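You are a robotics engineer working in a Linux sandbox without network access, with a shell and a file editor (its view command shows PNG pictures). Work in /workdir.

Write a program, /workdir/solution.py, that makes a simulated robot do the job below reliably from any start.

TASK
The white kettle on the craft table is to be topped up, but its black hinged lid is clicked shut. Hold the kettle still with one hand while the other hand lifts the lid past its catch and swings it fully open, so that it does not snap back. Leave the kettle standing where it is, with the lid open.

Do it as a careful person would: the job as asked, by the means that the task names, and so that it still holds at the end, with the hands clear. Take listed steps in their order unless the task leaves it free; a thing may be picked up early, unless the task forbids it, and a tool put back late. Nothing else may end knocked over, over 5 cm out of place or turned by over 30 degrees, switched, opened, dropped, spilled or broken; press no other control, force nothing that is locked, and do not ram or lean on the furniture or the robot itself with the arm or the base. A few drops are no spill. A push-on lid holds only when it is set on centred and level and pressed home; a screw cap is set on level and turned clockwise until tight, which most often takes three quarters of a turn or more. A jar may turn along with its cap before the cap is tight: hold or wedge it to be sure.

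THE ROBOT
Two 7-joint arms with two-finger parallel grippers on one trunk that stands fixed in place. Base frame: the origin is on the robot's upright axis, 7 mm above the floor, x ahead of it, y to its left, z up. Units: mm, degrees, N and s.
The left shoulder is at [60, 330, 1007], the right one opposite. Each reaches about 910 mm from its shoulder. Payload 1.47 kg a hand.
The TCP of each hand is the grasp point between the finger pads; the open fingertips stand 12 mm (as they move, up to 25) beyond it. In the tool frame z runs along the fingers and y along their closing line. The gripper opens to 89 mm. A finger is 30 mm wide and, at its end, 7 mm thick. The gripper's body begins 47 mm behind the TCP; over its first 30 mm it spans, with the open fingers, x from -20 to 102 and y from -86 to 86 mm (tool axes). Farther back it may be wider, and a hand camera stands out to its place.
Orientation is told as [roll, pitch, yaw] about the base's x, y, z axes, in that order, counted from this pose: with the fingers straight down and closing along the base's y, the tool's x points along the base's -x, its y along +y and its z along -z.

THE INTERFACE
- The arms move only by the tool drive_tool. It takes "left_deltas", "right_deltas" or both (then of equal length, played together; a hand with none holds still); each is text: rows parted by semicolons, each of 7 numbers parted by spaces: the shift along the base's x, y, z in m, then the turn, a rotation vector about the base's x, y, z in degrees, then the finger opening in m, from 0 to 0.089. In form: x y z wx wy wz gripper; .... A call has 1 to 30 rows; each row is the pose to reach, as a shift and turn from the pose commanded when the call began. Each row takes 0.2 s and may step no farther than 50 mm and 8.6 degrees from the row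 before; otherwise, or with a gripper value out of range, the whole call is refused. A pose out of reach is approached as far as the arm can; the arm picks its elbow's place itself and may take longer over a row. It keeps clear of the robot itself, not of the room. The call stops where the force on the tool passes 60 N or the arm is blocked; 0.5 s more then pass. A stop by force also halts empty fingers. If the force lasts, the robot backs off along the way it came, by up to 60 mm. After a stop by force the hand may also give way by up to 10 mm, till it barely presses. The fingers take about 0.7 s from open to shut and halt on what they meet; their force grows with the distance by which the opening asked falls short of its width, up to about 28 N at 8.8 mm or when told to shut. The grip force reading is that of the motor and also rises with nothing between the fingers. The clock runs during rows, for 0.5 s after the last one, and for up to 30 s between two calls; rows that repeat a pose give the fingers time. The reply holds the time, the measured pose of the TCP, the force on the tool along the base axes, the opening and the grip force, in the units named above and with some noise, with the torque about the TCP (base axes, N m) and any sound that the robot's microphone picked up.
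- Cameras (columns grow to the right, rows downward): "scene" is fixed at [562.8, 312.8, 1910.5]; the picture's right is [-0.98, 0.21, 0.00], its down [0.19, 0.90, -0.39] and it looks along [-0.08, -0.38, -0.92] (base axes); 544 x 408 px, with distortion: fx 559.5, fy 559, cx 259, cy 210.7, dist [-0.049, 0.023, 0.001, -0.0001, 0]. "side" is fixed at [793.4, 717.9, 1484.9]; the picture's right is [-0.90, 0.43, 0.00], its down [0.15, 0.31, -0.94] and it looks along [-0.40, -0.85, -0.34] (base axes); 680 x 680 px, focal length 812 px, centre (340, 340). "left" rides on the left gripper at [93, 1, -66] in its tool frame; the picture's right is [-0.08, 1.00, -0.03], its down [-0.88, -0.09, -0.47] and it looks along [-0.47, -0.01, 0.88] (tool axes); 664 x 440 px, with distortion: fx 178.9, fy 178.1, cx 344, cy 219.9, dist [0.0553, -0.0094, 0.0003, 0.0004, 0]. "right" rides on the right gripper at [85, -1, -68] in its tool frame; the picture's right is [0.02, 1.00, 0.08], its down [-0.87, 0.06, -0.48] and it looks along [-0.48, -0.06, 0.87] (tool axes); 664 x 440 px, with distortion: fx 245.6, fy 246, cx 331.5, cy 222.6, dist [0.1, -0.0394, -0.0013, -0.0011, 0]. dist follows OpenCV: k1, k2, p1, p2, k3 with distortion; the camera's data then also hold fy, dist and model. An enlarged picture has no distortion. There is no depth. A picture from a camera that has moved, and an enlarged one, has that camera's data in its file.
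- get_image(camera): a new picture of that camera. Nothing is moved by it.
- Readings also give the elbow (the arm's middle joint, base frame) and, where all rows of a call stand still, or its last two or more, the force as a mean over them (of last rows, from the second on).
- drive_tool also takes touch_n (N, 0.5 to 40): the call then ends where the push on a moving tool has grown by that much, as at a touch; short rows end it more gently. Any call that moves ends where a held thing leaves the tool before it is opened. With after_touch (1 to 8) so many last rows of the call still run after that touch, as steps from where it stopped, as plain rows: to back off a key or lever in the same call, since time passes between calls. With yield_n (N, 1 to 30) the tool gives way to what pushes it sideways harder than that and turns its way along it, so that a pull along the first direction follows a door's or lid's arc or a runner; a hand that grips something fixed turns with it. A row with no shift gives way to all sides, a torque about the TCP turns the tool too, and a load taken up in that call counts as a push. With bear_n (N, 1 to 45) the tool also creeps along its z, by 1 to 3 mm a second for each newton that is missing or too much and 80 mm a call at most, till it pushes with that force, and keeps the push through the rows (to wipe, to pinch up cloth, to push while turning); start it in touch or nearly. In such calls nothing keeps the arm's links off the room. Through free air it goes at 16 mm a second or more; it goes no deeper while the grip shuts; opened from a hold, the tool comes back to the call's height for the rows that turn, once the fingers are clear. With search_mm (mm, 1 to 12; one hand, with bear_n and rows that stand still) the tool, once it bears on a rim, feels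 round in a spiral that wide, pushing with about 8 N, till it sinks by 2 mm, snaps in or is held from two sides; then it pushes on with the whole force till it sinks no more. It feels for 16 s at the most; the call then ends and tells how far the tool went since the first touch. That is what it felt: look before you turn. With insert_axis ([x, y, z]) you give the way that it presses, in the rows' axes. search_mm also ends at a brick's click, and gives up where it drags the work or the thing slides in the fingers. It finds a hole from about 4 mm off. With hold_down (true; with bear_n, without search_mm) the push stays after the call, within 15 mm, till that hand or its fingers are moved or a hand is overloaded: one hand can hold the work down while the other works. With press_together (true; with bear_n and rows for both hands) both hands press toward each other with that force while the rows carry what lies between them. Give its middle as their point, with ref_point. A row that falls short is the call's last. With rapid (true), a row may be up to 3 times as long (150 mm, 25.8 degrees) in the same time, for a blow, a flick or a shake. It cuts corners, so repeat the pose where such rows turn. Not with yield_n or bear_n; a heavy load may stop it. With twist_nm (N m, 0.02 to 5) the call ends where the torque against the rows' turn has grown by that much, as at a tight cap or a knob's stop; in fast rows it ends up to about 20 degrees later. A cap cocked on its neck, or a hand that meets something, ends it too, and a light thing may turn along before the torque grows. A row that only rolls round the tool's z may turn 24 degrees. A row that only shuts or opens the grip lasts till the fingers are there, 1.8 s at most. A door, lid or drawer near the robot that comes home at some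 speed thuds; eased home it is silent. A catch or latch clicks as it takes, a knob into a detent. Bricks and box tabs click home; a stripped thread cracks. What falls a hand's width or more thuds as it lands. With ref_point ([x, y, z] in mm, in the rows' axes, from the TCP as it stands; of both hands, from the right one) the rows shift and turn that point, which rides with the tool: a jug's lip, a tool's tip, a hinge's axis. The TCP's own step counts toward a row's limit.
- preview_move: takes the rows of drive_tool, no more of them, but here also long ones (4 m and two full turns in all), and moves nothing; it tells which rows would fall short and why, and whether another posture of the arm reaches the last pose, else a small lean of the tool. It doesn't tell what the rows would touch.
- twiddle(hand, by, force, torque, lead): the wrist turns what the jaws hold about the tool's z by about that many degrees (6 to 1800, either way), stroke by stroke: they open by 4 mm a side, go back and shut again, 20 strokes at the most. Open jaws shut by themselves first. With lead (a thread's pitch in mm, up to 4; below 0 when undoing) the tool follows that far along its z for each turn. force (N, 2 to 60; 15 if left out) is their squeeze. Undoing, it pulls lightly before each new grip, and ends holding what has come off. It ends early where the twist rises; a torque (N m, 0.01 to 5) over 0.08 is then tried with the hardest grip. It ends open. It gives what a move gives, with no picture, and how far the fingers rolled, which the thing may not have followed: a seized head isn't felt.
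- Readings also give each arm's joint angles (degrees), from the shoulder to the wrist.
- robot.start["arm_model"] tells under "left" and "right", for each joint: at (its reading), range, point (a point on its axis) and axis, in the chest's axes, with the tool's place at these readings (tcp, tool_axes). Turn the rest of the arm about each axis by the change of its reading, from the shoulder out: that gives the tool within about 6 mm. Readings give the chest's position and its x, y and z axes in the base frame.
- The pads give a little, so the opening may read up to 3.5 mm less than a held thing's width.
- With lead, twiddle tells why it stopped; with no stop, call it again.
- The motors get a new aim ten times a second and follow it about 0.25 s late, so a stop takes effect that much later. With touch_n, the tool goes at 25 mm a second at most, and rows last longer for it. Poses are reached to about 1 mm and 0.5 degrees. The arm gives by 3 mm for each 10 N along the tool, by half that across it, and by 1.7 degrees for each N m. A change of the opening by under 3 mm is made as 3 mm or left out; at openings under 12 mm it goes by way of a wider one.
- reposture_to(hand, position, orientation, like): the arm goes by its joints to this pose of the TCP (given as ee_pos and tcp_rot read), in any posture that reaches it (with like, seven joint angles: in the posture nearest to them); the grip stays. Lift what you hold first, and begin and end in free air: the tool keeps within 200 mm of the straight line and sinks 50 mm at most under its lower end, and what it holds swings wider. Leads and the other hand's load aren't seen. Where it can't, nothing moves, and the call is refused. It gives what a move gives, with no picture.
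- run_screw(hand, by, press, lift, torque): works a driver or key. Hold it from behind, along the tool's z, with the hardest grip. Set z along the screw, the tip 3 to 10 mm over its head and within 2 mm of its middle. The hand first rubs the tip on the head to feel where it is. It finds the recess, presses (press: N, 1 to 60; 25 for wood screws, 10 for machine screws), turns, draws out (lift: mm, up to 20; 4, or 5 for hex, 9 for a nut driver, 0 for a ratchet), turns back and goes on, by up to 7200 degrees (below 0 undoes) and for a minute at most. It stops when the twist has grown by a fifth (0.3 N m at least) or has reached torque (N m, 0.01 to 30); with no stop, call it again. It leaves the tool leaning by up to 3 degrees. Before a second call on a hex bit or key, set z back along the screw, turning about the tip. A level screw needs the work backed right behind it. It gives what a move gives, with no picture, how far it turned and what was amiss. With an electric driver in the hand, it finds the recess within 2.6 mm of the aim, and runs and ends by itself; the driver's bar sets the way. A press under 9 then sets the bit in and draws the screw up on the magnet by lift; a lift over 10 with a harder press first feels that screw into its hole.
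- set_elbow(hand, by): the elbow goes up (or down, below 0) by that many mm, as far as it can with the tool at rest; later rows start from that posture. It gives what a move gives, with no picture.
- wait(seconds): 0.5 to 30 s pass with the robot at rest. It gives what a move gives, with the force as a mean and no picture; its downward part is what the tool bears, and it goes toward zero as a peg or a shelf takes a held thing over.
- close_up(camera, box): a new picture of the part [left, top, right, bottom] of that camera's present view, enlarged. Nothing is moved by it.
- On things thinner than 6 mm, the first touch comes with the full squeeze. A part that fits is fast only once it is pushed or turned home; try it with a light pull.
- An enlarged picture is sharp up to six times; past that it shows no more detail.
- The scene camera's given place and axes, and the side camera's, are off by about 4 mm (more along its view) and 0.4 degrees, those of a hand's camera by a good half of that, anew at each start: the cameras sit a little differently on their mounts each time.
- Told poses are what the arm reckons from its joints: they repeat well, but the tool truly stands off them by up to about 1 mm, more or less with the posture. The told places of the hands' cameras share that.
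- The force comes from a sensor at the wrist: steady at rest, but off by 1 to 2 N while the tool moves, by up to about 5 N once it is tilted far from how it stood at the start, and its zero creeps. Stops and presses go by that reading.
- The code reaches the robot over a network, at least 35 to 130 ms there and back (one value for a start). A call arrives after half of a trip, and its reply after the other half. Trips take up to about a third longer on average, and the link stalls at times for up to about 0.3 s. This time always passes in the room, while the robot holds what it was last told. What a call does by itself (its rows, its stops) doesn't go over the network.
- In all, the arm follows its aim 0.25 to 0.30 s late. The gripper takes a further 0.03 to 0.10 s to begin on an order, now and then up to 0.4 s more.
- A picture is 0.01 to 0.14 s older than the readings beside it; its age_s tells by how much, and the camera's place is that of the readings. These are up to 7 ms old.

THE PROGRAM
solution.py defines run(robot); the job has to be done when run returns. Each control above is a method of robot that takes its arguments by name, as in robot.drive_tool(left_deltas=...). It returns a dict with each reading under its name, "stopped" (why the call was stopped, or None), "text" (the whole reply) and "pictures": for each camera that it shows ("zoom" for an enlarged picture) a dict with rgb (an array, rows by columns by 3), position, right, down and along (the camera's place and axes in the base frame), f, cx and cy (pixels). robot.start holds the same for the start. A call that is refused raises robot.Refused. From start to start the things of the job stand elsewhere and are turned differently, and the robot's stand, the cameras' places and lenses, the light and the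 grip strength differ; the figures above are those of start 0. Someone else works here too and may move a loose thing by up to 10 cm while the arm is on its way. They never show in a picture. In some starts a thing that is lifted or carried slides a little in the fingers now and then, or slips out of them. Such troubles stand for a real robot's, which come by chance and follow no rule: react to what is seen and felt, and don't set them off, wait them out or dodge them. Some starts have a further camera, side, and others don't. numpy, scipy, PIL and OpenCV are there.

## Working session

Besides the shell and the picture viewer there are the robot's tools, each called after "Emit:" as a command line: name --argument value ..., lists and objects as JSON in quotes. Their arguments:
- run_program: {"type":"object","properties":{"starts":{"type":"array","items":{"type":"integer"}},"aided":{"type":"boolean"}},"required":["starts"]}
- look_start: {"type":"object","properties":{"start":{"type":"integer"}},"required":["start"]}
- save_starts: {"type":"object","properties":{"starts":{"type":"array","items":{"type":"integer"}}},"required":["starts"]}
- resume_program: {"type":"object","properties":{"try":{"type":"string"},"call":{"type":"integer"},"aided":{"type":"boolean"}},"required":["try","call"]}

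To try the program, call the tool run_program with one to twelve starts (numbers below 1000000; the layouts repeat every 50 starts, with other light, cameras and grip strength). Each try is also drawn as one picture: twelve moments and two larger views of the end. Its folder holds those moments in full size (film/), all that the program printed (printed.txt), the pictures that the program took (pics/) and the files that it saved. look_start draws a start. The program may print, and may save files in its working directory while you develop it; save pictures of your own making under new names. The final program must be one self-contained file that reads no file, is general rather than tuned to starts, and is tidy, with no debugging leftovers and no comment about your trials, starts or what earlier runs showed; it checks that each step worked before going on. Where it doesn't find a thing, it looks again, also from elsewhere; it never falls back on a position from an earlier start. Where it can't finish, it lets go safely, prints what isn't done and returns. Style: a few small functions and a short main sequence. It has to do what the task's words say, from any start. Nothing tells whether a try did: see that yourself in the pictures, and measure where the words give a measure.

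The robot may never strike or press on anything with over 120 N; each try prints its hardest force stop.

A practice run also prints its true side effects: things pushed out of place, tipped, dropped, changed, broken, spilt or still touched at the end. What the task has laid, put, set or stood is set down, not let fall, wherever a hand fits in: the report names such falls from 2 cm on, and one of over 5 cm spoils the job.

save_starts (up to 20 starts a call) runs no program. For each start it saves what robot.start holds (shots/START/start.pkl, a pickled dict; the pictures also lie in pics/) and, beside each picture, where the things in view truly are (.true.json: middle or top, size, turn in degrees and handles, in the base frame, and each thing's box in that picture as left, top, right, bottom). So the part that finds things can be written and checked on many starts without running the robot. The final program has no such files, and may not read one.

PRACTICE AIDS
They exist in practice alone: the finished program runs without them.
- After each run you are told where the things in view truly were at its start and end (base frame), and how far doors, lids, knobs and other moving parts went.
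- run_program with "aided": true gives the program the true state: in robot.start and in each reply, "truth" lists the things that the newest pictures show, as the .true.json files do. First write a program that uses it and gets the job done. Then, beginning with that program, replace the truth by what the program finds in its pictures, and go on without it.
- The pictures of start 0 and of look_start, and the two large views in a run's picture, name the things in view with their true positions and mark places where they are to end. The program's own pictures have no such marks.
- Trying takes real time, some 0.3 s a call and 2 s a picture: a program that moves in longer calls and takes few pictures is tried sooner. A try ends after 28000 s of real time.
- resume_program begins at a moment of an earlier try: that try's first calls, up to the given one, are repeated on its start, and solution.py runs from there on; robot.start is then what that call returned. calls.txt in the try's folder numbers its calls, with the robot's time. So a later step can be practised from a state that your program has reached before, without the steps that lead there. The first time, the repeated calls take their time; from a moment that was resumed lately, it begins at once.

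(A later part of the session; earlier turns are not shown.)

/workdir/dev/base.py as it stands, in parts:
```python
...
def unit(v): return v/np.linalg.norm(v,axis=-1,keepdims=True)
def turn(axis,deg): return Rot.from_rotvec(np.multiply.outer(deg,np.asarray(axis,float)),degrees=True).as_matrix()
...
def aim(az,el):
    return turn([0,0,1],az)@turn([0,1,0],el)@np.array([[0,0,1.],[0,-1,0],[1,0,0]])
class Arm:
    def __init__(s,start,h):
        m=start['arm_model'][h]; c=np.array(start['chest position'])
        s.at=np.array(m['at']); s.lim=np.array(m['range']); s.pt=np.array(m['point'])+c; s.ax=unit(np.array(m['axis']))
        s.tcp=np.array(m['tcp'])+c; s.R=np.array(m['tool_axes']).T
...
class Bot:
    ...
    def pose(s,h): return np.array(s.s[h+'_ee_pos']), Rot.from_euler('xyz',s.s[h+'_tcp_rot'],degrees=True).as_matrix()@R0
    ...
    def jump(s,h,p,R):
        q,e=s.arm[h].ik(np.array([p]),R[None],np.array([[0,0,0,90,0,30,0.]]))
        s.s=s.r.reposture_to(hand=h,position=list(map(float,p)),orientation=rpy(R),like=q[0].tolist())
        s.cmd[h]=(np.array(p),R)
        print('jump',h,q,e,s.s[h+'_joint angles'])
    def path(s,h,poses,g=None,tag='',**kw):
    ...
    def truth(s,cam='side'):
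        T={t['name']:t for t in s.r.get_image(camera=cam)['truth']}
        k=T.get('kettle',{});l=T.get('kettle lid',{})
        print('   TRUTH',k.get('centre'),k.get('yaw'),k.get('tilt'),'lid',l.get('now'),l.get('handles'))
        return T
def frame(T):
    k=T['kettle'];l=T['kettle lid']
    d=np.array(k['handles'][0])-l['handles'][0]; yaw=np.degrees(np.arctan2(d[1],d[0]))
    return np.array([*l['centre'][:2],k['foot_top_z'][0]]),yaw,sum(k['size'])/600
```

View /workdir/t.png

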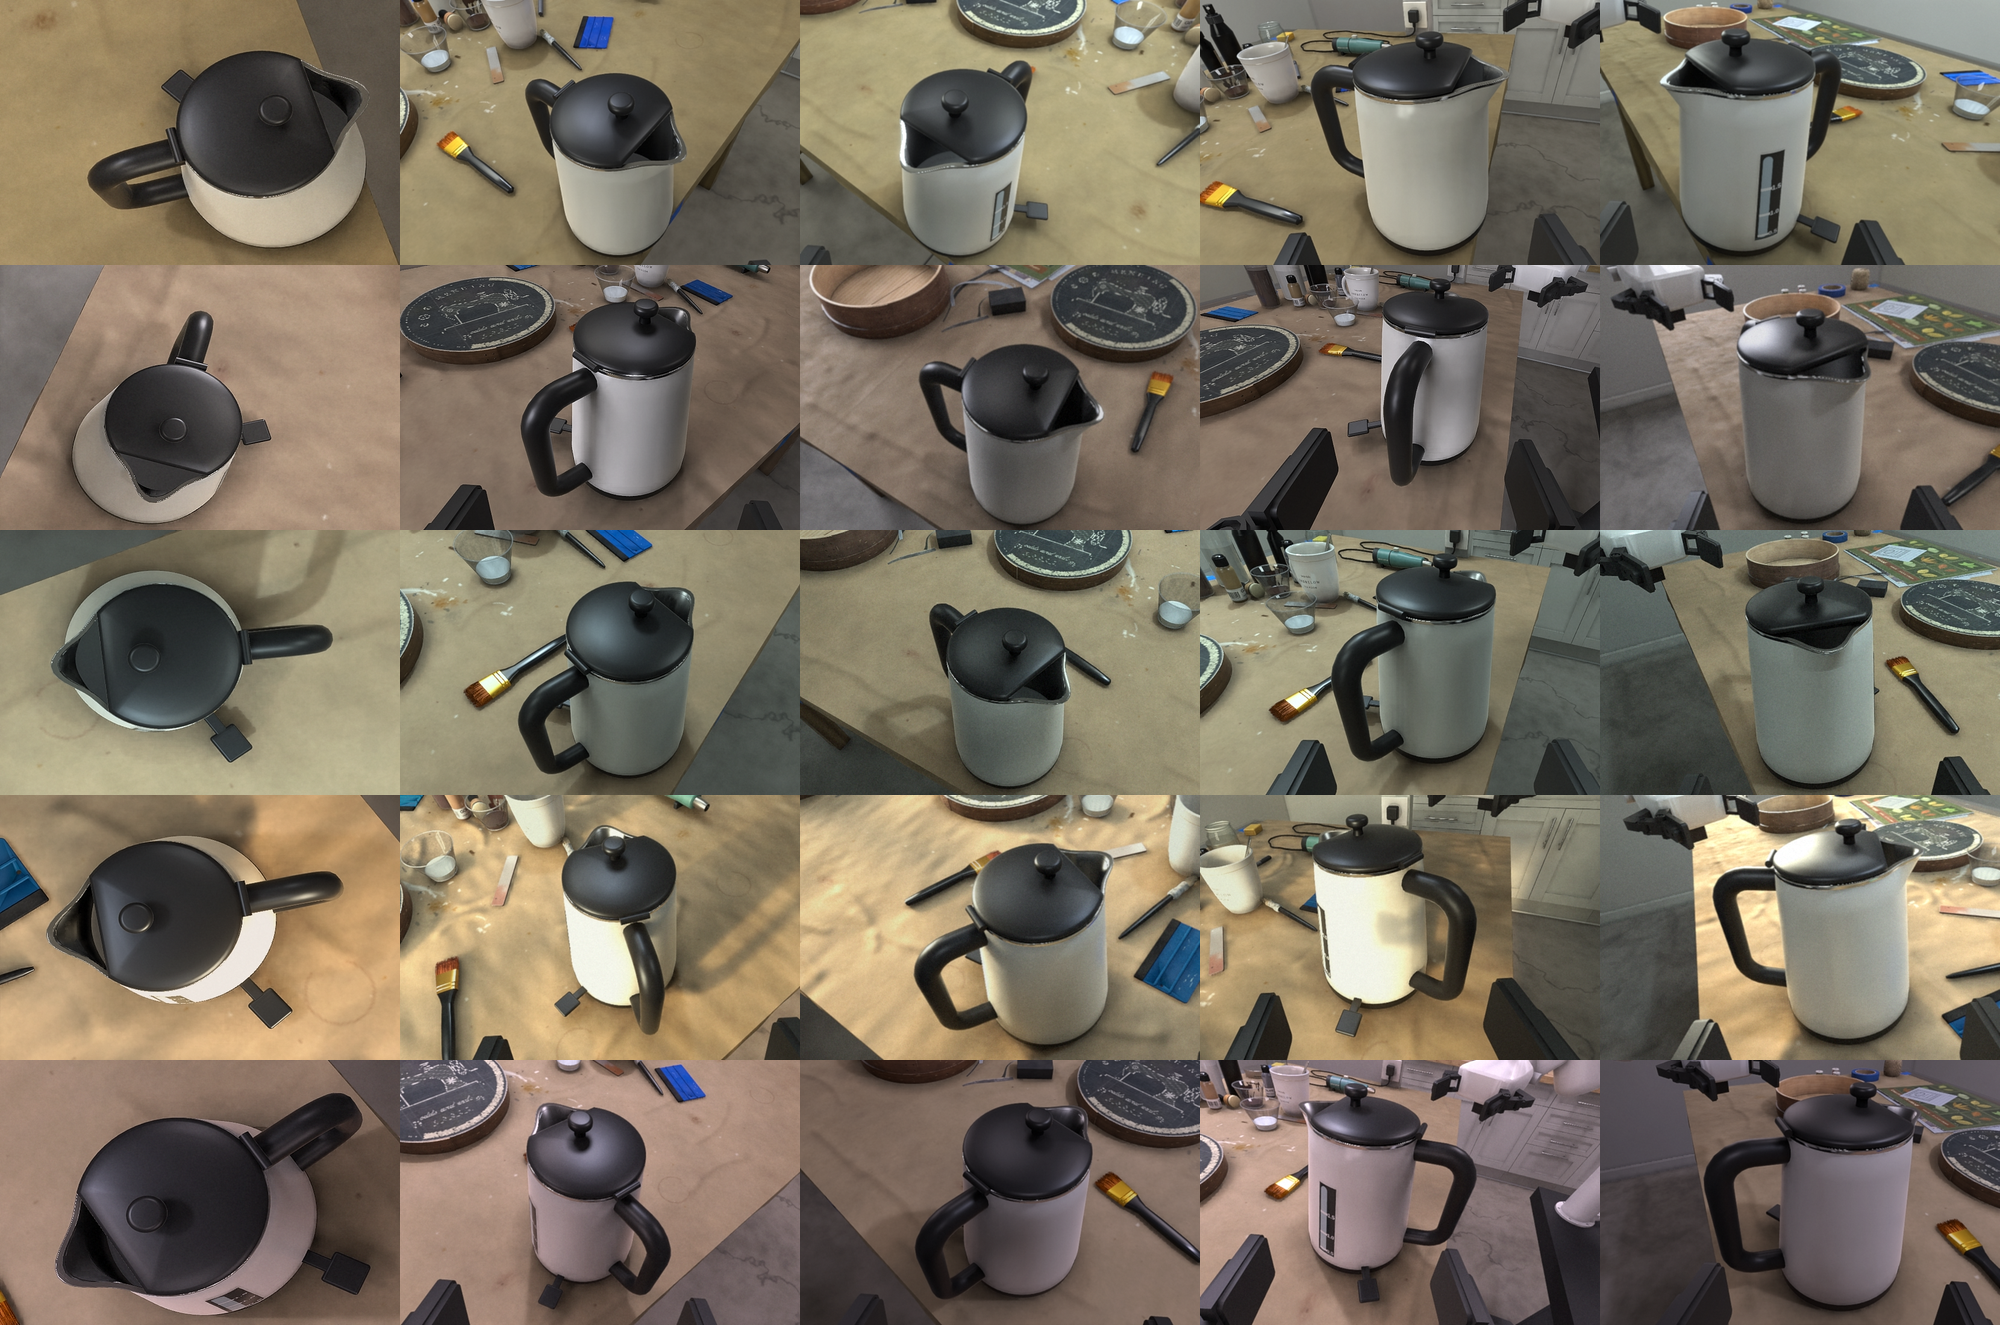

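```bash
cd /workdir; cat > t.py <<'E'
import sys; sys.path.insert(0,'dev')
from base import *
import glob,cv2
from PIL import Image
def project(p,X):
    d=np.asarray(X,float)-p['position']; z=d@p['along']; x=d@p['right']/z; y=d@p['down']/z
    return np.stack([p['cx']+p['f']*x,p['cy']+p['f']*y],-1)
L=[]
for d in glob.glob('runs/009_*'):
    o=pickle.load(open(d+'/z.pkl','rb'))
    T=o[0]['truth']; org,yaw,s=frame(T); K=turn(UP,yaw)
    for p in o:
        c=unit((p['position']-org-[0,0,130])@K); L.append((abs(c[1]),abs(c[2]),d,p,org,K,s))
L.sort(key=lambda x:-x[0])
ims=[]
for a,_,d,p,org,K,s in L[:2]:
    print(a,d,p['cam'])
    u,w=np.meshgrid(np.arange(-100,160,1/3),np.arange(250,-10,-1/3))
    uv=project(p,org+s*np.stack([u,0*u,w],-1)@K.T).astype(np.float32)
    im=cv2.remap((255*(p['rgb']/255)**.6).astype(np.uint8),uv[...,0],uv[...,1],cv2.INTER_LINEAR)
    im[30::60]=im[30::60]//2+[0,100,0]; im[:,::60]=im[:,::60]//2+[0,100,0]
    for k in range(13): cv2.putText(im,str(-100+20*k),(60*k,12),0,.4,(255,0,0)); cv2.putText(im,str(240-20*k),(0,60*k+30),0,.4,(255,0,0))
    ims.append(im)
L.sort(key=lambda x:-x[1])
for a,_,d,p,org,K,s in L[:2]:
    u,v=np.meshgrid(np.arange(-100,160,1/3),np.arange(80,-140,-1/3))
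    uv=project(p,org+s*np.stack([u,v,0*u+209],-1)@K.T).astype(np.float32)
    im=cv2.remap((255*(p['rgb']/255)**.6).astype(np.uint8),uv[...,0],uv[...,1],cv2.INTER_LINEAR)
    im[::60]=im[::60]//2+[0,100,0]; im[:,::60]=im[:,::60]//2+[0,100,0]
    ims.append(im)
Image.fromarray(np.vstack([np.hstack(ims[:2]),np.hstack(ims[2:])])).save('t.png')
E
python t.py
```

```text
0.9065640834374219 runs/009_start12 side
0.8774270118301857 runs/009_start21 side
```

View /workdir/t.png

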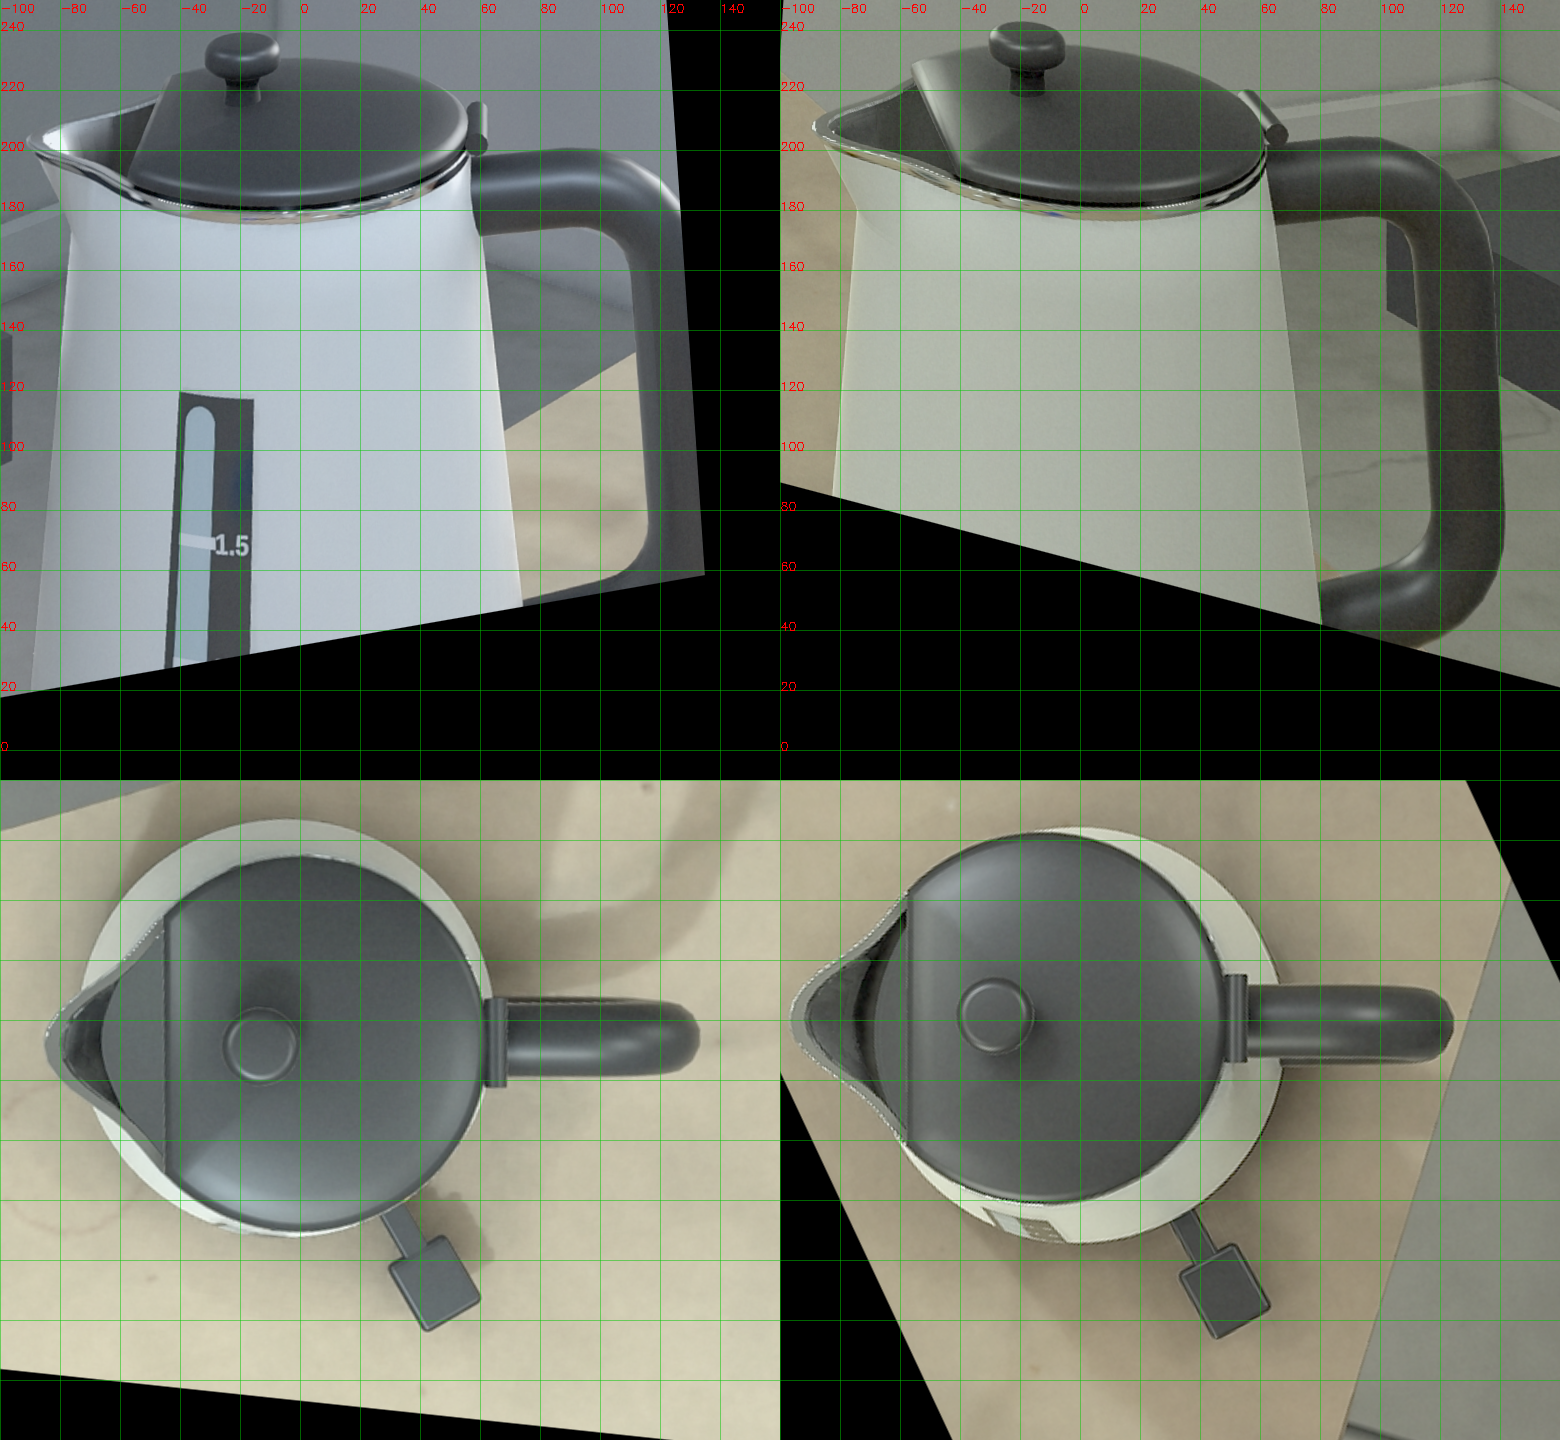

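```bash
cd /workdir; cat > dev/e5.py <<'E'
def run(robot):
    b=Bot(robot); T={t['name']:t for t in robot.start['truth']}
    b.note=lambda t:None
    o,yaw,s=frame(T); K=turn(UP,yaw)
    H=np.array(T['kettle']['handles'][0])+[0,0,0]; N=np.array(T['kettle lid']['handles'][0]); V=np.array(T['kettle lid']['pivot'])
    Rh=turn(K[:,1],-3.3)@aim(yaw-115,20); Rn=aim(yaw-45,25)
    b.jump('left',H-Rh[:,2]*130+[0,0,60],Rh); b.jump('right',N-Rn[:,2]*120+[0,0,30],Rn)
    T=b.truth()
    H=np.array(T['kettle']['handles'][0])+K@[1,0,-15]; N=np.array(T['kettle lid']['handles'][0]); V=np.array(T['kettle lid']['pivot'])
    b.path('left',[(H-Rh[:,2]*100,Rh),(H-Rh[:,2]*5,Rh)],60,'at handle')
    b.path('left',[b.cmd['left']],0,'shut')
    P=N-Rn[:,2]*12+UP*5
    b.path('right',[(P,Rn)],50,'at knob')
    b.path('right',[(P,Rn)],0,'shut')
    def rep(tag):
        r=b.s; F=-np.array(r['right_contact_force']); M=-np.array(r['right_ft_torque'])
        tau=(np.cross(b.pose('right')[0]-V,F)/1000+M)@K[:,1]
        extra=[l for l in r['text'].split('\n') if not l.startswith(('t:','left_','right_','chest','left joints','right joints'))]
        print(tag,(b.pose('right')[0]-P)@K,f'tau {tau:.2f} F',F@K,f'{M@K[:,1]:.2f}','hold',-np.array(r['left_contact_force'])@K,f"{-np.array(r['left_ft_torque'])@K[:,1]:.2f}",r['left_width'],r['right_width'],*extra)
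        return F@K,tau
    rep('shut')
    p,R=b.cmd['left']; b.path('left',[(p+K@[-0.5,0,-2.5],turn(K[:,1],-2.5)@R)]*3); rep('bear')
    du=0
    for dw in np.arange(1.5,20,1.5):
        b.path('right',[(P+K@[du,0,dw],Rn)]*3)
        F,tau=rep(f'{du:.1f} {dw}')
        du+=np.clip((-0.5*(F[2]+3)-F[0])*0.2,-1.5,1.5)
        if dw>4 and tau<0.3: break
    b.truth()
E
cat dev/base.py dev/e5.py | sed "s/        print('jump'.*//" > solution.py
```

```text
(no output)
```

Emit:
run_program --starts '[29,79,129,67,117]' --aided true

```text
start 29: the program ran to its end; ended at 31 s after 22 calls; force stops 0; side effects: kettle lid is still touched; kettle is still touched; picture: runs/010_start29/film.png
truly, at the start (base frame, mm): kettle middle [639.0, -49.0, 977.0], turned 90.0 degrees; kettle lid middle [638.0, -78.0, 1081.0], turned to -0.0 degrees (shut 0.0, open 82.0)
truly, at the end (base frame, mm): kettle middle [639.0, -55.0, 981.0], turned 90.0 degrees; kettle lid middle [637.0, -84.0, 1085.0], turned to 0.1 degrees (shut 0.0, open 82.0); kettle switch middle [739.0, -31.0, 904.0], turned to 0.0 degrees (shut 0.0, open 14.0); wide flat glue brush middle [821.0, 84.0, 883.0], turned -10.0 degrees; dark blue felt squeegee middle [818.0, -354.0, 879.0], turned -66.0 degrees; paint stir stick middle [972.0, -175.0, 878.0], turned -96.0 degrees; round paint brush middle [906.0, -285.0, 884.0], turned -20.0 degrees
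truly, parts that move: kettle lid turns from 0 (shut) to 82 (open) degrees: -0 at the start, -0 to 0.1 on the way, 0.1 at the end; kettle switch turns from 0 (shut) to 14 (open) degrees: -0 at the start, -0 to -0 on the way, 0 at the end
   TRUTH [639.0, -49.0, 977.0] 90.0 0 lid -0.0 [[638.0, -95.0, 1105.0]]
shut [0.5 0.3 0. ] tau 0.11 F [-0.6 -1.2  0. ] 0.13 hold [ 1.5 -0.2 -0.9] -0.06 23.6 23.9
bear [0.5 0.2 0. ] tau 0.11 F [-0.8 -2.1  0.2] 0.12 hold [ 1.4  1.2 -3. ] -0.78 23.6 23.9
0.0 1.5 [0.3 0.2 0. ] tau 0.10 F [-1.  -2.3  1.2] 0.03 hold [ 1.6  1.7 -3. ] -0.67 23.6 23.9
-0.2 3.0 [0.3 0.1 0.1] tau 0.39 F [-0.8 -2.1  5.2] -0.02 hold [ 1.3  1.4 -3.9] -0.55 23.6 23.9
-0.9 4.5 [ 0.2 -0.1  0.2] tau 0.69 F [-2.3 -0.8  9.7] -0.05 hold [ 1.8  0.5 -3.4] -0.67 23.6 23.9
-1.7 6.0 [-0.5 -0.2  0.2] tau 0.95 F [-2.1 -0.2 12.5] -0.04 hold [ 1.6  0.7 -4.6] -0.49 23.6 23.9
-2.8 7.5 [-1.2  0.2  0.2] tau 1.10 F [-2.8 -0.  14.2] -0.02 hold [ 2.5  0.2 -3.6] -0.53 23.6 23.9
-4.0 9.0 [-2.1  0.5  0.5] tau 1.14 F [-3.4 -0.  15.7] -0.10 hold [ 3.6 -0.5 -5.1] -0.60 23.6 23.9
-5.2 10.5 [-2.7  0.8  0.7] tau 1.26 F [-3.6 -0.  16.8] -0.08 hold [ 3.9 -0.2 -4.8] -0.53 23.6 23.9
-6.4 12.0 [-3.5  0.7  0.9] tau 1.38 F [-4.  -0.6 17.8] -0.05 hold [ 4.4  0.3 -4.6] -0.45 23.6 23.9
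-7.7 13.5 [-4.1  1.2  2. ] tau 1.34 F [-4.4 -0.3 18.6] -0.15 hold [ 5.2  0.3 -5.1] -0.39 23.6 23.9
-9.0 15.0 [-4.6  1.6  2.5] tau 1.45 F [-5.8 -0.2 19.8] -0.10 hold [ 6.2  0.1 -6.4] -0.42 23.6 23.9
-10.1 16.5 [-5.1  1.1  3.1] tau 1.45 F [-6.5 -0.1 20.3] -0.13 hold [ 6.5  0.2 -6.8] -0.45 23.6 23.9
-11.1 18.0 [-5.4  1.5  4.4] tau 1.66 F [-6.5  0.1 21.1] 0.01 hold [ 6.3  0.1 -7.3] -0.63 23.6 23.9
-12.3 19.5 [-6.2  1.7  4.9] tau 1.51 F [-7.4 -0.5 21.1] -0.12 hold [ 7.6  0.4 -7.8] -0.49 23.6 23.9
   TRUTH [639.0, -55.0, 981.0] 90.0 1 lid 0.1 [[637.0, -101.0, 1109.0]]

start 79: the program ran to its end; ended at 31 s after 22 calls; force stops 0; side effects: kettle lid is still touched; kettle is still touched; picture: runs/010_start79/film.png
truly, at the start (base frame, mm): kettle middle [639.0, -49.0, 977.0], turned 90.0 degrees; kettle lid middle [638.0, -78.0, 1081.0], turned to -0.0 degrees (shut 0.0, open 82.0)
truly, at the end (base frame, mm): kettle middle [638.0, -57.0, 981.0], turned 90.0 degrees; kettle lid middle [636.0, -86.0, 1085.0], turned to 0.2 degrees (shut 0.0, open 82.0); kettle switch middle [738.0, -33.0, 904.0], turned to 0.0 degrees (shut 0.0, open 14.0); wide flat glue brush middle [821.0, 84.0, 883.0], turned -10.0 degrees; dark blue felt squeegee middle [818.0, -354.0, 879.0], turned -66.0 degrees; paint stir stick middle [972.0, -175.0, 878.0], turned -96.0 degrees; round paint brush middle [906.0, -285.0, 884.0], turned -20.0 degrees
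truly, parts that move: kettle lid turns from 0 (shut) to 82 (open) degrees: -0 at the start, -0 to 0.2 on the way, 0.2 at the end; kettle switch turns from 0 (shut) to 14 (open) degrees: -0 at the start, -0 to -0 on the way, 0 at the end
   TRUTH [639.0, -49.0, 977.0] 90.0 0 lid -0.0 [[638.0, -95.0, 1105.0]]
shut [ 0.2 -0.   0.1] tau 0.22 F [ 2.1 -0.4  0. ] 0.15 hold [0.1 0.3 0. ] -0.15 23.7 24.0
bear [ 0.1 -0.   0.1] tau 0.13 F [1.3 0.4 0. ] 0.08 hold [-0.3 -0.4 -2.7] -0.76 23.7 24.0
0.0 1.5 [ 0.2 -0.   0.1] tau 0.36 F [0.9 1.2 3.1] 0.07 hold [-1.4 -0.8 -4.8] -0.71 23.7 24.0
-0.8 3.0 [0.  0.3 0.2] tau 0.79 F [0.5 0.2 9.1] 0.00 hold [-0.1  0.3 -3.5] -0.78 23.7 24.0
-2.1 4.5 [-1.2  0.2  0.1] tau 0.99 F [-0.5 -1.2 11.2] 0.05 hold [ 0.8  0.8 -4.1] -0.61 23.7 24.0
-3.4 6.0 [-2.3  0.1  0.7] tau 1.16 F [-1.4 -0.6 13.3] 0.05 hold [ 2.1  0.6 -4. ] -0.71 23.7 24.0
-4.8 7.5 [-2.7  0.2  0.6] tau 1.23 F [-1.9 -1.5 14.4] 0.04 hold [ 3.   0.7 -4.4] -0.70 23.7 24.0
-6.1 9.0 [-3.8  0.3  0.6] tau 1.31 F [-2.5 -1.2 15.3] 0.04 hold [ 3.4  0.6 -4.7] -0.66 23.7 24.0
-7.5 10.5 [-4.7  0.5  0.9] tau 1.49 F [-2.7 -0.9 17.4] 0.03 hold [ 4.   0.7 -4.9] -0.60 23.7 24.0
-9.0 12.0 [-5.8  0.4  1. ] tau 1.62 F [-3.3 -1.  18.6] 0.05 hold [ 4.9  0.9 -5.2] -0.54 23.7 24.0
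-10.5 13.5 [-6.4  0.9  1.3] tau 1.67 F [-3.7 -1.  19.4] 0.03 hold [ 5.6  0.6 -5.5] -0.53 23.7 24.0
-12.0 15.0 [-7.   0.9  2.4] tau 1.69 F [-4.7 -1.3 20.1] 0.02 hold [ 6.4  0.7 -6.2] -0.52 23.7 24.0
-13.3 16.5 [-7.6  1.1  3.3] tau 1.76 F [-5.2 -1.  20.7] 0.04 hold [ 6.8  0.6 -6.8] -0.56 23.7 24.0
-14.7 18.0 [-8.5  1.8  4.1] tau 1.79 F [-6.  -0.6 21.3] 0.03 hold [ 7.5  0.4 -7.4] -0.60 23.7 24.0
-15.9 19.5 [-8.9  2.   4.9] tau 1.83 F [-6.5 -0.7 21.8] 0.04 hold [ 8.   0.6 -7.9] -0.58 23.7 24.0
   TRUTH [638.0, -57.0, 981.0] 90.0 1 lid 0.2 [[636.0, -103.0, 1109.0]]

start 129: the program ran to its end; ended at 19 s after 13 calls; force stops 0; side effects: kettle lid is still touched; kettle is still touched; picture: runs/010_start129/film.png
truly, at the start (base frame, mm): kettle middle [639.0, -49.0, 977.0], turned 90.0 degrees; kettle lid middle [638.0, -78.0, 1081.0], turned to -0.0 degrees (shut 0.0, open 82.0)
truly, at the end (base frame, mm): kettle middle [639.0, -50.0, 977.0], turned 90.0 degrees; kettle lid middle [638.0, -78.0, 1087.0], turned to 5.6 degrees (shut 0.0, open 82.0); kettle switch middle [738.0, -25.0, 899.0], turned to 0.0 degrees (shut 0.0, open 14.0); wide flat glue brush middle [821.0, 84.0, 883.0], turned -10.0 degrees; dark blue felt squeegee middle [818.0, -354.0, 879.0], turned -66.0 degrees; paint stir stick middle [972.0, -175.0, 878.0], turned -96.0 degrees; round paint brush middle [906.0, -285.0, 884.0], turned -20.0 degrees
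truly, parts that move: kettle lid turns from 0 (shut) to 82 (open) degrees: -0 at the start, -0 to 5.6 on the way, 5.6 at the end; kettle switch turns from 0 (shut) to 14 (open) degrees: -0 at the start, -0 to -0 on the way, 0 at the end
   TRUTH [639.0, -49.0, 977.0] 90.0 0 lid -0.0 [[638.0, -95.0, 1105.0]]
shut [1.1 0.4 0.2] tau -0.06 F [-1.9 -0.3 -0.1] 0.01 hold [ 1.5  0.5 -0.5] 0.29 23.6 23.9
bear [1.  0.4 0.2] tau -0.11 F [-3.   0.1 -0.1] 0.00 hold [ 0.   0.  -3.8] -0.78 23.6 23.9
0.0 1.5 [0.7 0.6 0.2] tau -0.01 F [-2.7 -2.4  1.3] -0.03 hold [ 1.4  0.6 -3.8] -0.81 23.6 23.9
0.1 3.0 [0.4 0.4 0.2] tau 0.24 F [-1.6 -3.   3.8] -0.03 hold [ 0.5  1.4 -5.8] -0.59 23.6 23.9
-0.3 4.5 [0.  0.4 0.4] tau 0.62 F [-1.3 -0.9  8.3] -0.04 hold [-0.1  1.2 -6. ] -0.56 23.6 23.9
-1.1 6.0 [2.1 0.3 7.7] tau 0.12 F [-3.3 -3.6  4.4] -0.11 hold [ 1.   0.7 -4.6] -0.69 23.6 23.9
   TRUTH [639.0, -50.0, 977.0] 90.0 0 lid 5.6 [[639.0, -92.0, 1112.0]]

start 67: the program ran to its end; ended at 20 s after 14 calls; force stops 0; side effects: kettle lid is still touched; kettle is still touched; picture: runs/010_start67/film.png
truly, at the start (base frame, mm): kettle middle [581.0, -20.0, 887.0], turned 94.0 degrees; kettle lid middle [582.0, -46.0, 979.0], turned to -0.0 degrees (shut 0.0, open 82.0)
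truly, at the end (base frame, mm): kettle middle [581.0, -21.0, 887.0], turned 94.0 degrees; kettle lid middle [583.0, -46.0, 984.0], turned to 4.7 degrees (shut 0.0, open 82.0); kettle switch middle [668.0, 7.0, 817.0], turned to 0.0 degrees (shut 0.0, open 14.0); wide flat glue brush middle [755.0, 121.0, 802.0], turned 70.0 degrees; dark blue felt squeegee middle [803.0, -217.0, 799.0], turned -100.0 degrees; paint stir stick middle [920.0, -84.0, 798.0], turned -118.0 degrees; round paint brush middle [874.0, -170.0, 803.0], turned -13.0 degrees; steel teaspoon middle [979.0, -174.0, 862.0], turned -80.0 degrees; white tea mug middle [989.0, -150.0, 851.0], turned -66.0 degrees
truly, parts that move: kettle lid turns from 0 (shut) to 82 (open) degrees: -0 at the start, -0 to 4.7 on the way, 4.7 at the end; kettle switch turns from 0 (shut) to 14 (open) degrees: -0 at the start, -0 to -0 on the way, 0 at the end
   TRUTH [581.0, -20.0, 887.0] 94.0 0 lid -0.0 [[584.0, -61.0, 1001.0]]
shut [0.7 0.2 1. ] tau -0.26 F [ 0.7 -1.2 -4. ] 0.02 hold [1.2 0.9 0.1] 0.18 20.8 21.6
bear [0.5 0.1 1. ] tau -0.15 F [ 1.5 -1.8 -4.2] 0.13 hold [-0.   1.4 -4.3] -0.64 21.3 21.6
0.0 1.5 [0.4 0.2 1. ] tau -0.17 F [-0.1 -1.  -1.8] -0.03 hold [-0.5 -0.4 -4.3] -0.81 21.3 21.6
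-0.1 3.0 [0.1 0.5 1.1] tau 0.25 F [ 0.9 -2.7  2.3] 0.05 hold [ 1.2  1.9 -3. ] -0.65 21.3 21.6
-0.8 4.5 [-0.1  0.2  1.3] tau 0.43 F [ 0.4 -1.3  5.3] 0.00 hold [ 1.   0.3 -4. ] -0.68 21.3 21.6
-1.7 6.0 [-0.4  0.2  1.6] tau 0.56 F [ 0.5 -2.4  7.8] -0.06 hold [ 1.9  1.2 -4. ] -0.57 21.3 21.6
-2.9 7.5 [0.3 0.4 6.7] tau 0.11 F [-1.7 -3.5  3.4] -0.09 hold [ 2.8  1.1 -5. ] -0.62 21.3 21.6
   TRUTH [581.0, -21.0, 887.0] 94.0 0 lid 4.7 [[584.0, -60.0, 1007.0]]

start 117: the program ran to its end; ended at 30 s after 22 calls; force stops 0; side effects: kettle lid is still touched; kettle is still touched; picture: runs/010_start117/film.png
truly, at the start (base frame, mm): kettle middle [581.0, -20.0, 887.0], turned 94.0 degrees; kettle lid middle [582.0, -46.0, 979.0], turned to -0.0 degrees (shut 0.0, open 82.0)
truly, at the end (base frame, mm): kettle middle [581.0, -27.0, 893.0], turned 94.0 degrees; kettle lid middle [582.0, -52.0, 986.0], turned to 0.2 degrees (shut 0.0, open 82.0); kettle switch middle [669.0, 1.0, 824.0], turned to 0.0 degrees (shut 0.0, open 14.0); wide flat glue brush middle [755.0, 121.0, 802.0], turned 70.0 degrees; dark blue felt squeegee middle [803.0, -217.0, 799.0], turned -100.0 degrees; paint stir stick middle [920.0, -84.0, 798.0], turned -118.0 degrees; round paint brush middle [874.0, -170.0, 803.0], turned -13.0 degrees; steel teaspoon middle [979.0, -174.0, 862.0], turned -80.0 degrees; white tea mug middle [989.0, -150.0, 851.0], turned -66.0 degrees
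truly, parts that move: kettle lid turns from 0 (shut) to 82 (open) degrees: -0 at the start, -0 to 0.2 on the way, 0.2 at the end; kettle switch turns from 0 (shut) to 14 (open) degrees: -0 at the start, -0 to -0 on the way, 0 at the end
   TRUTH [581.0, -20.0, 887.0] 94.0 0 lid -0.0 [[584.0, -61.0, 1001.0]]
shut [0.9 0.4 0.5] tau 0.10 F [-2.1  0.2 -0.1] 0.18 hold [ 0.6 -1.2 -1.4] 0.07 20.9 21.6
bear [-0.   0.8  0.3] tau 0.13 F [ 1.6 -4.5 -2.6] 0.28 hold [-1.1  0.4 -7.9] -0.61 20.9 21.6
0.0 1.5 [0.3 0.4 0.3] tau 0.29 F [-0.6 -2.1  3.3] 0.05 hold [ 2.3  2.1 -2.2] -0.74 21.2 21.6
-0.5 3.0 [0.1 0.7 0.4] tau 0.31 F [-0.5 -2.1  5.9] -0.13 hold [-0.6  0.7 -6.7] -0.41 21.2 21.6
-1.3 4.5 [-0.8  0.3  0.6] tau 0.88 F [-0.8 -0.7 12.1] -0.03 hold [ 0.2  0.5 -4. ] -0.90 21.2 21.6
-2.6 6.0 [-1.9  0.4  0.5] tau 0.92 F [-3.1 -1.  14.3] -0.11 hold [ 2.   0.4 -5.2] -0.68 21.2 21.6
-3.8 7.5 [-2.3  0.5  0.8] tau 1.11 F [-3.3 -1.1 16.3] -0.07 hold [ 3.5  0.3 -5.1] -0.54 21.2 21.6
-5.0 9.0 [-3.2  0.9  1.4] tau 1.26 F [-4.4 -0.6 17.9] -0.03 hold [ 4.1  0.2 -6.5] -0.62 21.2 21.6
-6.2 10.5 [-3.7  1.3  2.4] tau 1.25 F [-5.  -0.6 18.6] -0.08 hold [ 4.8 -0.4 -7.3] -0.64 21.2 21.6
-7.4 12.0 [-4.4  1.3  3.2] tau 1.28 F [-5.6 -0.9 19.6] -0.12 hold [ 5.7 -0.  -8.2] -0.57 21.2 21.6
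-8.6 13.5 [-5.   2.   3.9] tau 1.31 F [-6.5 -0.  21.2] -0.19 hold [ 6.2 -0.7 -9.8] -0.62 21.2 21.6
-9.7 15.0 [-5.7  2.2  4.9] tau 1.44 F [-6.8 -0.1 21.9] -0.12 hold [  6.6  -0.8 -10.3] -0.71 21.2 21.6
-10.8 16.5 [-6.1  2.4  5.8] tau 1.42 F [-8.5  0.6 23.6] -0.22 hold [  7.8  -1.2 -11.8] -0.66 21.2 21.6
-11.8 18.0 [-6.6  2.1  6.8] tau 1.28 F [-8.6  0.  23.4] -0.33 hold [  8.3  -0.5 -12.6] -0.52 21.2 21.6
-12.7 19.5 [-7.2  2.6  7.5] tau 1.38 F [-9.2  0.3 24.7] -0.33 hold [  9.   -0.7 -13.6] -0.60 21.2 21.6
   TRUTH [581.0, -27.0, 893.0] 94.0 0 lid 0.2 [[583.0, -67.0, 1008.0]]
```

```bash
cd /workdir; cat > dev/e6.py <<'E'
def both(b,tg,n=3):
    kw={}
    for h,(P,R) in tg.items():
        p0,Q0=b.cmd[h]
        row=[*((P-p0)/1000),*Rot.from_matrix(R@Q0.T).as_rotvec(degrees=True),b.g[h]/1000]
        kw[h+'_deltas']=';'.join([' '.join(f'{x:.5f}' for x in row)]*n); b.cmd[h]=(P,R)
    b.s=b.r.drive_tool(**kw)
def run(robot):
    b=Bot(robot); T={t['name']:t for t in robot.start['truth']}
    b.note=lambda t:None
    o,yaw,s=frame(T); K=turn(UP,yaw)
    H=np.array(T['kettle']['handles'][0])+[0,0,0]; N=np.array(T['kettle lid']['handles'][0]); V=np.array(T['kettle lid']['pivot'])
    Rh=turn(K[:,1],-3.3)@aim(yaw-115,20); Rn=aim(yaw-45,25)
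    b.jump('left',H-Rh[:,2]*130+[0,0,60],Rh); b.jump('right',N-Rn[:,2]*120+[0,0,30],Rn)
    T=b.truth()
    H=np.array(T['kettle']['handles'][0])+K@[1.5,0,-25]; N=np.array(T['kettle lid']['handles'][0]); V=np.array(T['kettle lid']['pivot'])
    b.path('left',[(H-Rh[:,2]*100,Rh),(H-Rh[:,2]*5,Rh)],60,'at handle'); H=H-Rh[:,2]*5
    b.path('left',[b.cmd['left']],0,'shut')
    P=N-Rn[:,2]*12+UP*5
    b.path('right',[(P,Rn)],50,'at knob')
    b.path('right',[(P,Rn)],0,'shut')
    def rep(show=True):
        r=b.s; F=-np.array(r['right_contact_force']); M=-np.array(r['right_ft_torque']); G=-np.array(r['left_contact_force'])@K
        tau=(np.cross(b.pose('right')[0]-V,F)/1000+M)@K[:,1]
        extra=[l for l in r['text'].split('\n') if not l.startswith(('t:','left_','right_','chest','left joints','right joints'))]
        if show or extra: print(((b.cmd['right'][0]-P)@K)[::2],((b.pose('right')[0]-P)@K)[::2],f'tau {tau:.2f}',(F@K)[::2],'H',((b.cmd['left'][0]-H)@K)[::2],((b.pose('left')[0]-H)@K)[::2],G[::2],f"{-np.array(r['left_ft_torque'])@K[:,1]:.2f}",r['left_width'],r['right_width'],*extra)
        return F@K,tau,G
    a=np.zeros(3); h=np.array([0,0,-2.5]); roll=-2.5
    for k in range(16):
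        a[2]+=2.5
        both(b,{'right':(P+K@a,Rn),'left':(H+K@h,turn(K[:,1],roll)@Rh)})
        F,tau,G=rep()
        if k>1 and tau<0.3 or b.s['stopped']: break
        fu=-max(0,F[2]-12)*0.8
        e=np.clip((fu-F[0])*0.4,-2.5,2.5); a[0]+=e; h[0]-=e
        h[2]+=np.clip((-max(4,F[2]-7)-G[2])*0.5,-3,1); roll=max(roll-0.5,-7)
    b.truth()
E
cat dev/base.py dev/e6.py | sed "s/        print('jump'.*//" > solution.py
```

```text
(no output)
```

Emit:
run_program --starts '[29,79,117]' --aided true

```text
start 29: the program ran to its end; ended at 33 s after 23 calls; force stops 0; side effects: kettle lid is still touched; kettle is still touched; picture: runs/011_start29/film.png
truly, at the start (base frame, mm): kettle middle [639.0, -49.0, 977.0], turned 90.0 degrees; kettle lid middle [638.0, -78.0, 1081.0], turned to -0.0 degrees (shut 0.0, open 82.0)
truly, at the end (base frame, mm): kettle middle [636.0, -51.0, 978.0], turned 88.0 degrees; kettle lid middle [633.0, -79.0, 1082.0], turned to 0.0 degrees (shut 0.0, open 82.0); kettle switch middle [738.0, -30.0, 902.0], turned to 0.0 degrees (shut 0.0, open 14.0); wide flat glue brush middle [821.0, 84.0, 883.0], turned -10.0 degrees; dark blue felt squeegee middle [818.0, -354.0, 879.0], turned -66.0 degrees; paint stir stick middle [972.0, -175.0, 878.0], turned -96.0 degrees; round paint brush middle [906.0, -285.0, 884.0], turned -20.0 degrees
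truly, parts that move: kettle lid turns from 0 (shut) to 82 (open) degrees: -0 at the start, -0 to 0.1 on the way, 0 at the end; kettle switch turns from 0 (shut) to 14 (open) degrees: -0 at the start, -0 to -0 on the way, 0 at the end
   TRUTH [639.0, -49.0, 977.0] 90.0 0 lid -0.0 [[638.0, -95.0, 1105.0]]
[0.  2.5] [ 0.7 -0.1] tau 0.50 [-1.7  7. ] H [ 0.  -2.5] [-0.5 -0.3] [ 0.8 -3.1] -0.81 23.6 23.9
[0.7 5. ] [0.7 0. ] tau 0.91 [-0.5 12. ] H [-0.7 -3. ] [-0.6 -0.3] [ 1.  -4.9] -1.00 23.6 23.9
[0.9 7.5] [0.7 0.2] tau 1.21 [ 0.8 15.8] H [-0.9 -3. ] [-0.6 -0.2] [-0.1 -4.6] -1.09 23.6 23.9
[-0.7 10. ] [0.8 0.3] tau 1.35 [-1.  17.7] H [ 0.7 -5.1] [-0.5 -0.1] [ 1.  -6.7] -1.08 23.9 23.9
[-2.1 12.5] [0.4 0.3] tau 1.45 [-2.7 19.9] H [ 2.1 -7.1] [-0.8 -0.1] [ 2.8 -8.3] -1.10 23.9 23.9
[-3.5 15. ] [-0.1  1.2] tau 1.54 [-4.  21.4] H [ 3.5 -9.4] [-1.5 -0.3] [  3.7 -10.8] -1.13 24.3 23.9
[-4.9 17.5] [0.2 1.3] tau 1.65 [-5.  22.5] H [  4.9 -11.2] [-1.6 -0.6] [  5.3 -12.1] -1.14 24.9 23.9
[-6.3 20. ] [0.3 1.6] tau 1.62 [-7.3 22.8] H [  6.3 -12.9] [-1.6 -0.7] [  7.6 -14.2] -1.09 25.3 23.9
[-6.8 22.5] [-0.2  1.7] tau 1.71 [-7.8 23.4] H [  6.8 -13.7] [-1.9 -0.5] [  8.2 -14.3] -1.08 25.3 24.3
[-7.4 25. ] [0.4 2.4] tau 1.57 [-8.5 23.1] H [  7.4 -14.8] [-1.7 -0.7] [  8.4 -16. ] -1.09 25.6 24.3
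[-7.5 27.5] [0.1 2.7] tau 1.64 [-8.8 23.3] H [  7.5 -14.8] [-2.  -0.7] [  8.7 -16.1] -1.05 25.6 24.3
[-7.6 30. ] [0.3 2.8] tau 1.61 [-8.9 23.4] H [  7.6 -14.9] [-2.1 -0.7] [  9.  -16.1] -1.06 25.6 24.3
[-7.7 32.5] [0.2 3.2] tau 1.59 [-9.5 23.4] H [  7.7 -15. ] [-2.5 -0.7] [  9.1 -16.4] -1.04 25.6 24.3
[-7.5 35. ] [-0.   3.1] tau 1.58 [-9.5 23.1] H [  7.5 -15. ] [-2.5 -0.8] [  9.2 -16.4] -1.03 25.6 24.3
[-7.3 37.5] [-1.7  3.1] tau 0.59 [1.2 6.6] H [  7.3 -14.9] [-3.  -0.3] [ 0.3 -2.7] -0.56 24.9 24.3 stops so far: 1 stopped in row 3 (right hand): the arm was blocked; the commanded pose is now the measured one
   TRUTH [636.0, -51.0, 978.0] 88.0 1 lid 0.1 [[632.0, -96.0, 1106.0]]

start 79: the program ran to its end; ended at 33 s after 24 calls; force stops 0; side effects: kettle lid is still touched; kettle is still touched; picture: runs/011_start79/film.png
truly, at the start (base frame, mm): kettle middle [639.0, -49.0, 977.0], turned 90.0 degrees; kettle lid middle [638.0, -78.0, 1081.0], turned to -0.0 degrees (shut 0.0, open 82.0)
truly, at the end (base frame, mm): kettle middle [636.0, -50.0, 978.0], turned 88.0 degrees; kettle lid middle [633.0, -78.0, 1082.0], turned to 0.2 degrees (shut 0.0, open 82.0); kettle switch middle [738.0, -29.0, 902.0], turned to 0.0 degrees (shut 0.0, open 14.0); wide flat glue brush middle [821.0, 84.0, 883.0], turned -10.0 degrees; dark blue felt squeegee middle [818.0, -354.0, 879.0], turned -66.0 degrees; paint stir stick middle [972.0, -175.0, 878.0], turned -96.0 degrees; round paint brush middle [906.0, -285.0, 884.0], turned -20.0 degrees
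truly, parts that move: kettle lid turns from 0 (shut) to 82 (open) degrees: -0 at the start, -0 to 0.2 on the way, 0.2 at the end; kettle switch turns from 0 (shut) to 14 (open) degrees: -0 at the start, -0 to -0 on the way, 0 at the end
   TRUTH [639.0, -49.0, 977.0] 90.0 0 lid -0.0 [[638.0, -95.0, 1105.0]]
[0.  2.5] [ 0.  -0.1] tau 0.75 [1.5 8. ] H [ 0.  -2.5] [-0.2  0.1] [ 0.  -2.6] -0.81 23.7 24.0
[-0.6  5. ] [-0.2  0.1] tau 1.08 [ 0.4 12.6] H [ 0.6 -3.2] [-0.3  0.3] [ 0.7 -4.3] -0.91 23.7 24.0
[-1.   7.5] [-0.5  0.3] tau 1.27 [ 0.7 15. ] H [ 1.  -3.9] [-0.5  0.4] [ 1.5 -4.6] -1.09 23.7 24.0
[-2.2 10. ] [-0.5  0.6] tau 1.53 [-0.7 18.1] H [ 2.2 -5.5] [-0.6  0.5] [ 2.2 -6.6] -1.06 24.0 24.0
[-3.9 12.5] [-1.2  1.1] tau 1.62 [-2.5 19.9] H [ 3.9 -7.8] [-1.1  0.2] [ 3.9 -8.5] -1.08 24.3 24.0
[-5.4 15. ] [-0.5  1.5] tau 1.75 [-4.2 22. ] H [  5.4 -10. ] [-1.1 -0.2] [  5.7 -11.1] -1.05 25.0 24.0
[-6.9 17.5] [-1.   3.4] tau 1.74 [-5.6 22.4] H [  6.9 -12. ] [-1.1 -0.3] [  7.  -12.4] -1.03 25.0 24.3
[-8. 20.] [-0.9  6.4] tau 1.69 [-6.5 22.3] H [  8.  -13.5] [-0.8 -0.9] [  7.6 -13.7] -1.00 25.3 24.3
[-8.7 22.5] [-1.4  8.3] tau 1.81 [-7.  23.3] H [  8.7 -14.2] [-0.7 -1. ] [  9.4 -14.3] -1.05 25.3 24.3
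[-9.5 25. ] [-1.6  8.2] tau 1.77 [-7.8 23.2] H [  9.5 -15.2] [-0.9 -0.7] [  9.6 -15.6] -1.10 25.6 24.3
[-10.   27.5] [-1.5  8.3] tau 1.79 [-8.2 23.6] H [ 10.  -15.5] [-0.7 -0.6] [ 10.3 -15.3] -1.09 25.6 24.3
[-10.4  30. ] [-2.1  8.8] tau 1.81 [-9.  23.7] H [ 10.4 -16.2] [-1.2 -0.5] [ 10.8 -16.4] -1.07 25.6 24.3
[-10.6  32.5] [-2.1  8.9] tau 1.79 [-9.3 23.7] H [ 10.6 -16.4] [-1.2 -0.5] [ 10.8 -16.6] -1.06 25.6 24.3
[-10.6  35. ] [-2.1  9.2] tau 1.82 [-9.4 23.8] H [ 10.6 -16.4] [-1.4 -0.2] [ 10.8 -16.7] -1.08 25.6 24.3
[-10.6  37.5] [-2.1  9.8] tau 1.79 [-9.2 23.6] H [ 10.6 -16.5] [-1.5 -0.1] [ 11.2 -16.7] -1.07 25.6 24.3
[-10.6  40. ] [-2.  10.1] tau 1.83 [-9.3 23.9] H [ 10.6 -16.4] [-1.6 -0.1] [ 11.1 -16.7] -1.09 25.6 24.3
   TRUTH [636.0, -50.0, 978.0] 88.0 1 lid 0.2 [[632.0, -95.0, 1107.0]]

start 117: the program ran to its end; ended at 18 s after 12 calls; force stops 0; side effects: kettle lid is still touched; kettle is still touched; picture: runs/011_start117/film.png
truly, at the start (base frame, mm): kettle middle [581.0, -20.0, 887.0], turned 94.0 degrees; kettle lid middle [582.0, -46.0, 979.0], turned to -0.0 degrees (shut 0.0, open 82.0)
truly, at the end (base frame, mm): kettle middle [582.0, -19.0, 887.0], turned 94.0 degrees; kettle lid middle [583.0, -45.0, 989.0], turned to 9.3 degrees (shut 0.0, open 82.0); kettle switch middle [669.0, 9.0, 818.0], turned to 0.0 degrees (shut 0.0, open 14.0); wide flat glue brush middle [755.0, 121.0, 802.0], turned 70.0 degrees; dark blue felt squeegee middle [803.0, -217.0, 799.0], turned -100.0 degrees; paint stir stick middle [920.0, -84.0, 798.0], turned -118.0 degrees; round paint brush middle [874.0, -170.0, 803.0], turned -13.0 degrees; steel teaspoon middle [979.0, -174.0, 862.0], turned -80.0 degrees
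truly, parts that move: kettle lid turns from 0 (shut) to 82 (open) degrees: -0 at the start, -0 to 9.3 on the way, 9.3 at the end; kettle switch turns from 0 (shut) to 14 (open) degrees: -0 at the start, -0 to -0 on the way, 0 at the end
   TRUTH [581.0, -20.0, 887.0] 94.0 0 lid -0.0 [[584.0, -61.0, 1001.0]]
[0.  2.5] [0.2 0.5] tau 0.44 [-1.4  5.9] H [ 0.  -2.5] [-1.2  0.7] [ 0.3 -5.2] -1.14 21.2 21.6
[0.6 5. ] [-0.   0.6] tau 0.91 [ 0.3 12.3] H [-0.6 -1.9] [-1.3  1. ] [-0.4 -5.2] -1.20 21.2 21.6
[0.3 7.5] [-0.6  0.9] tau 1.28 [ 1.1 17.2] H [-0.3 -2. ] [-1.1  1.4] [-1.2 -6.5] -1.20 21.2 21.6
[-1.7 10. ] [ 3.1 11.7] tau 0.11 [-4.2  6.5] H [ 1.7 -3.8] [-1.3  1.9] [ 2.7 -9.4] -1.34 21.6 21.6
   TRUTH [582.0, -19.0, 887.0] 94.0 0 lid 9.3 [[584.0, -56.0, 1012.0]]
```

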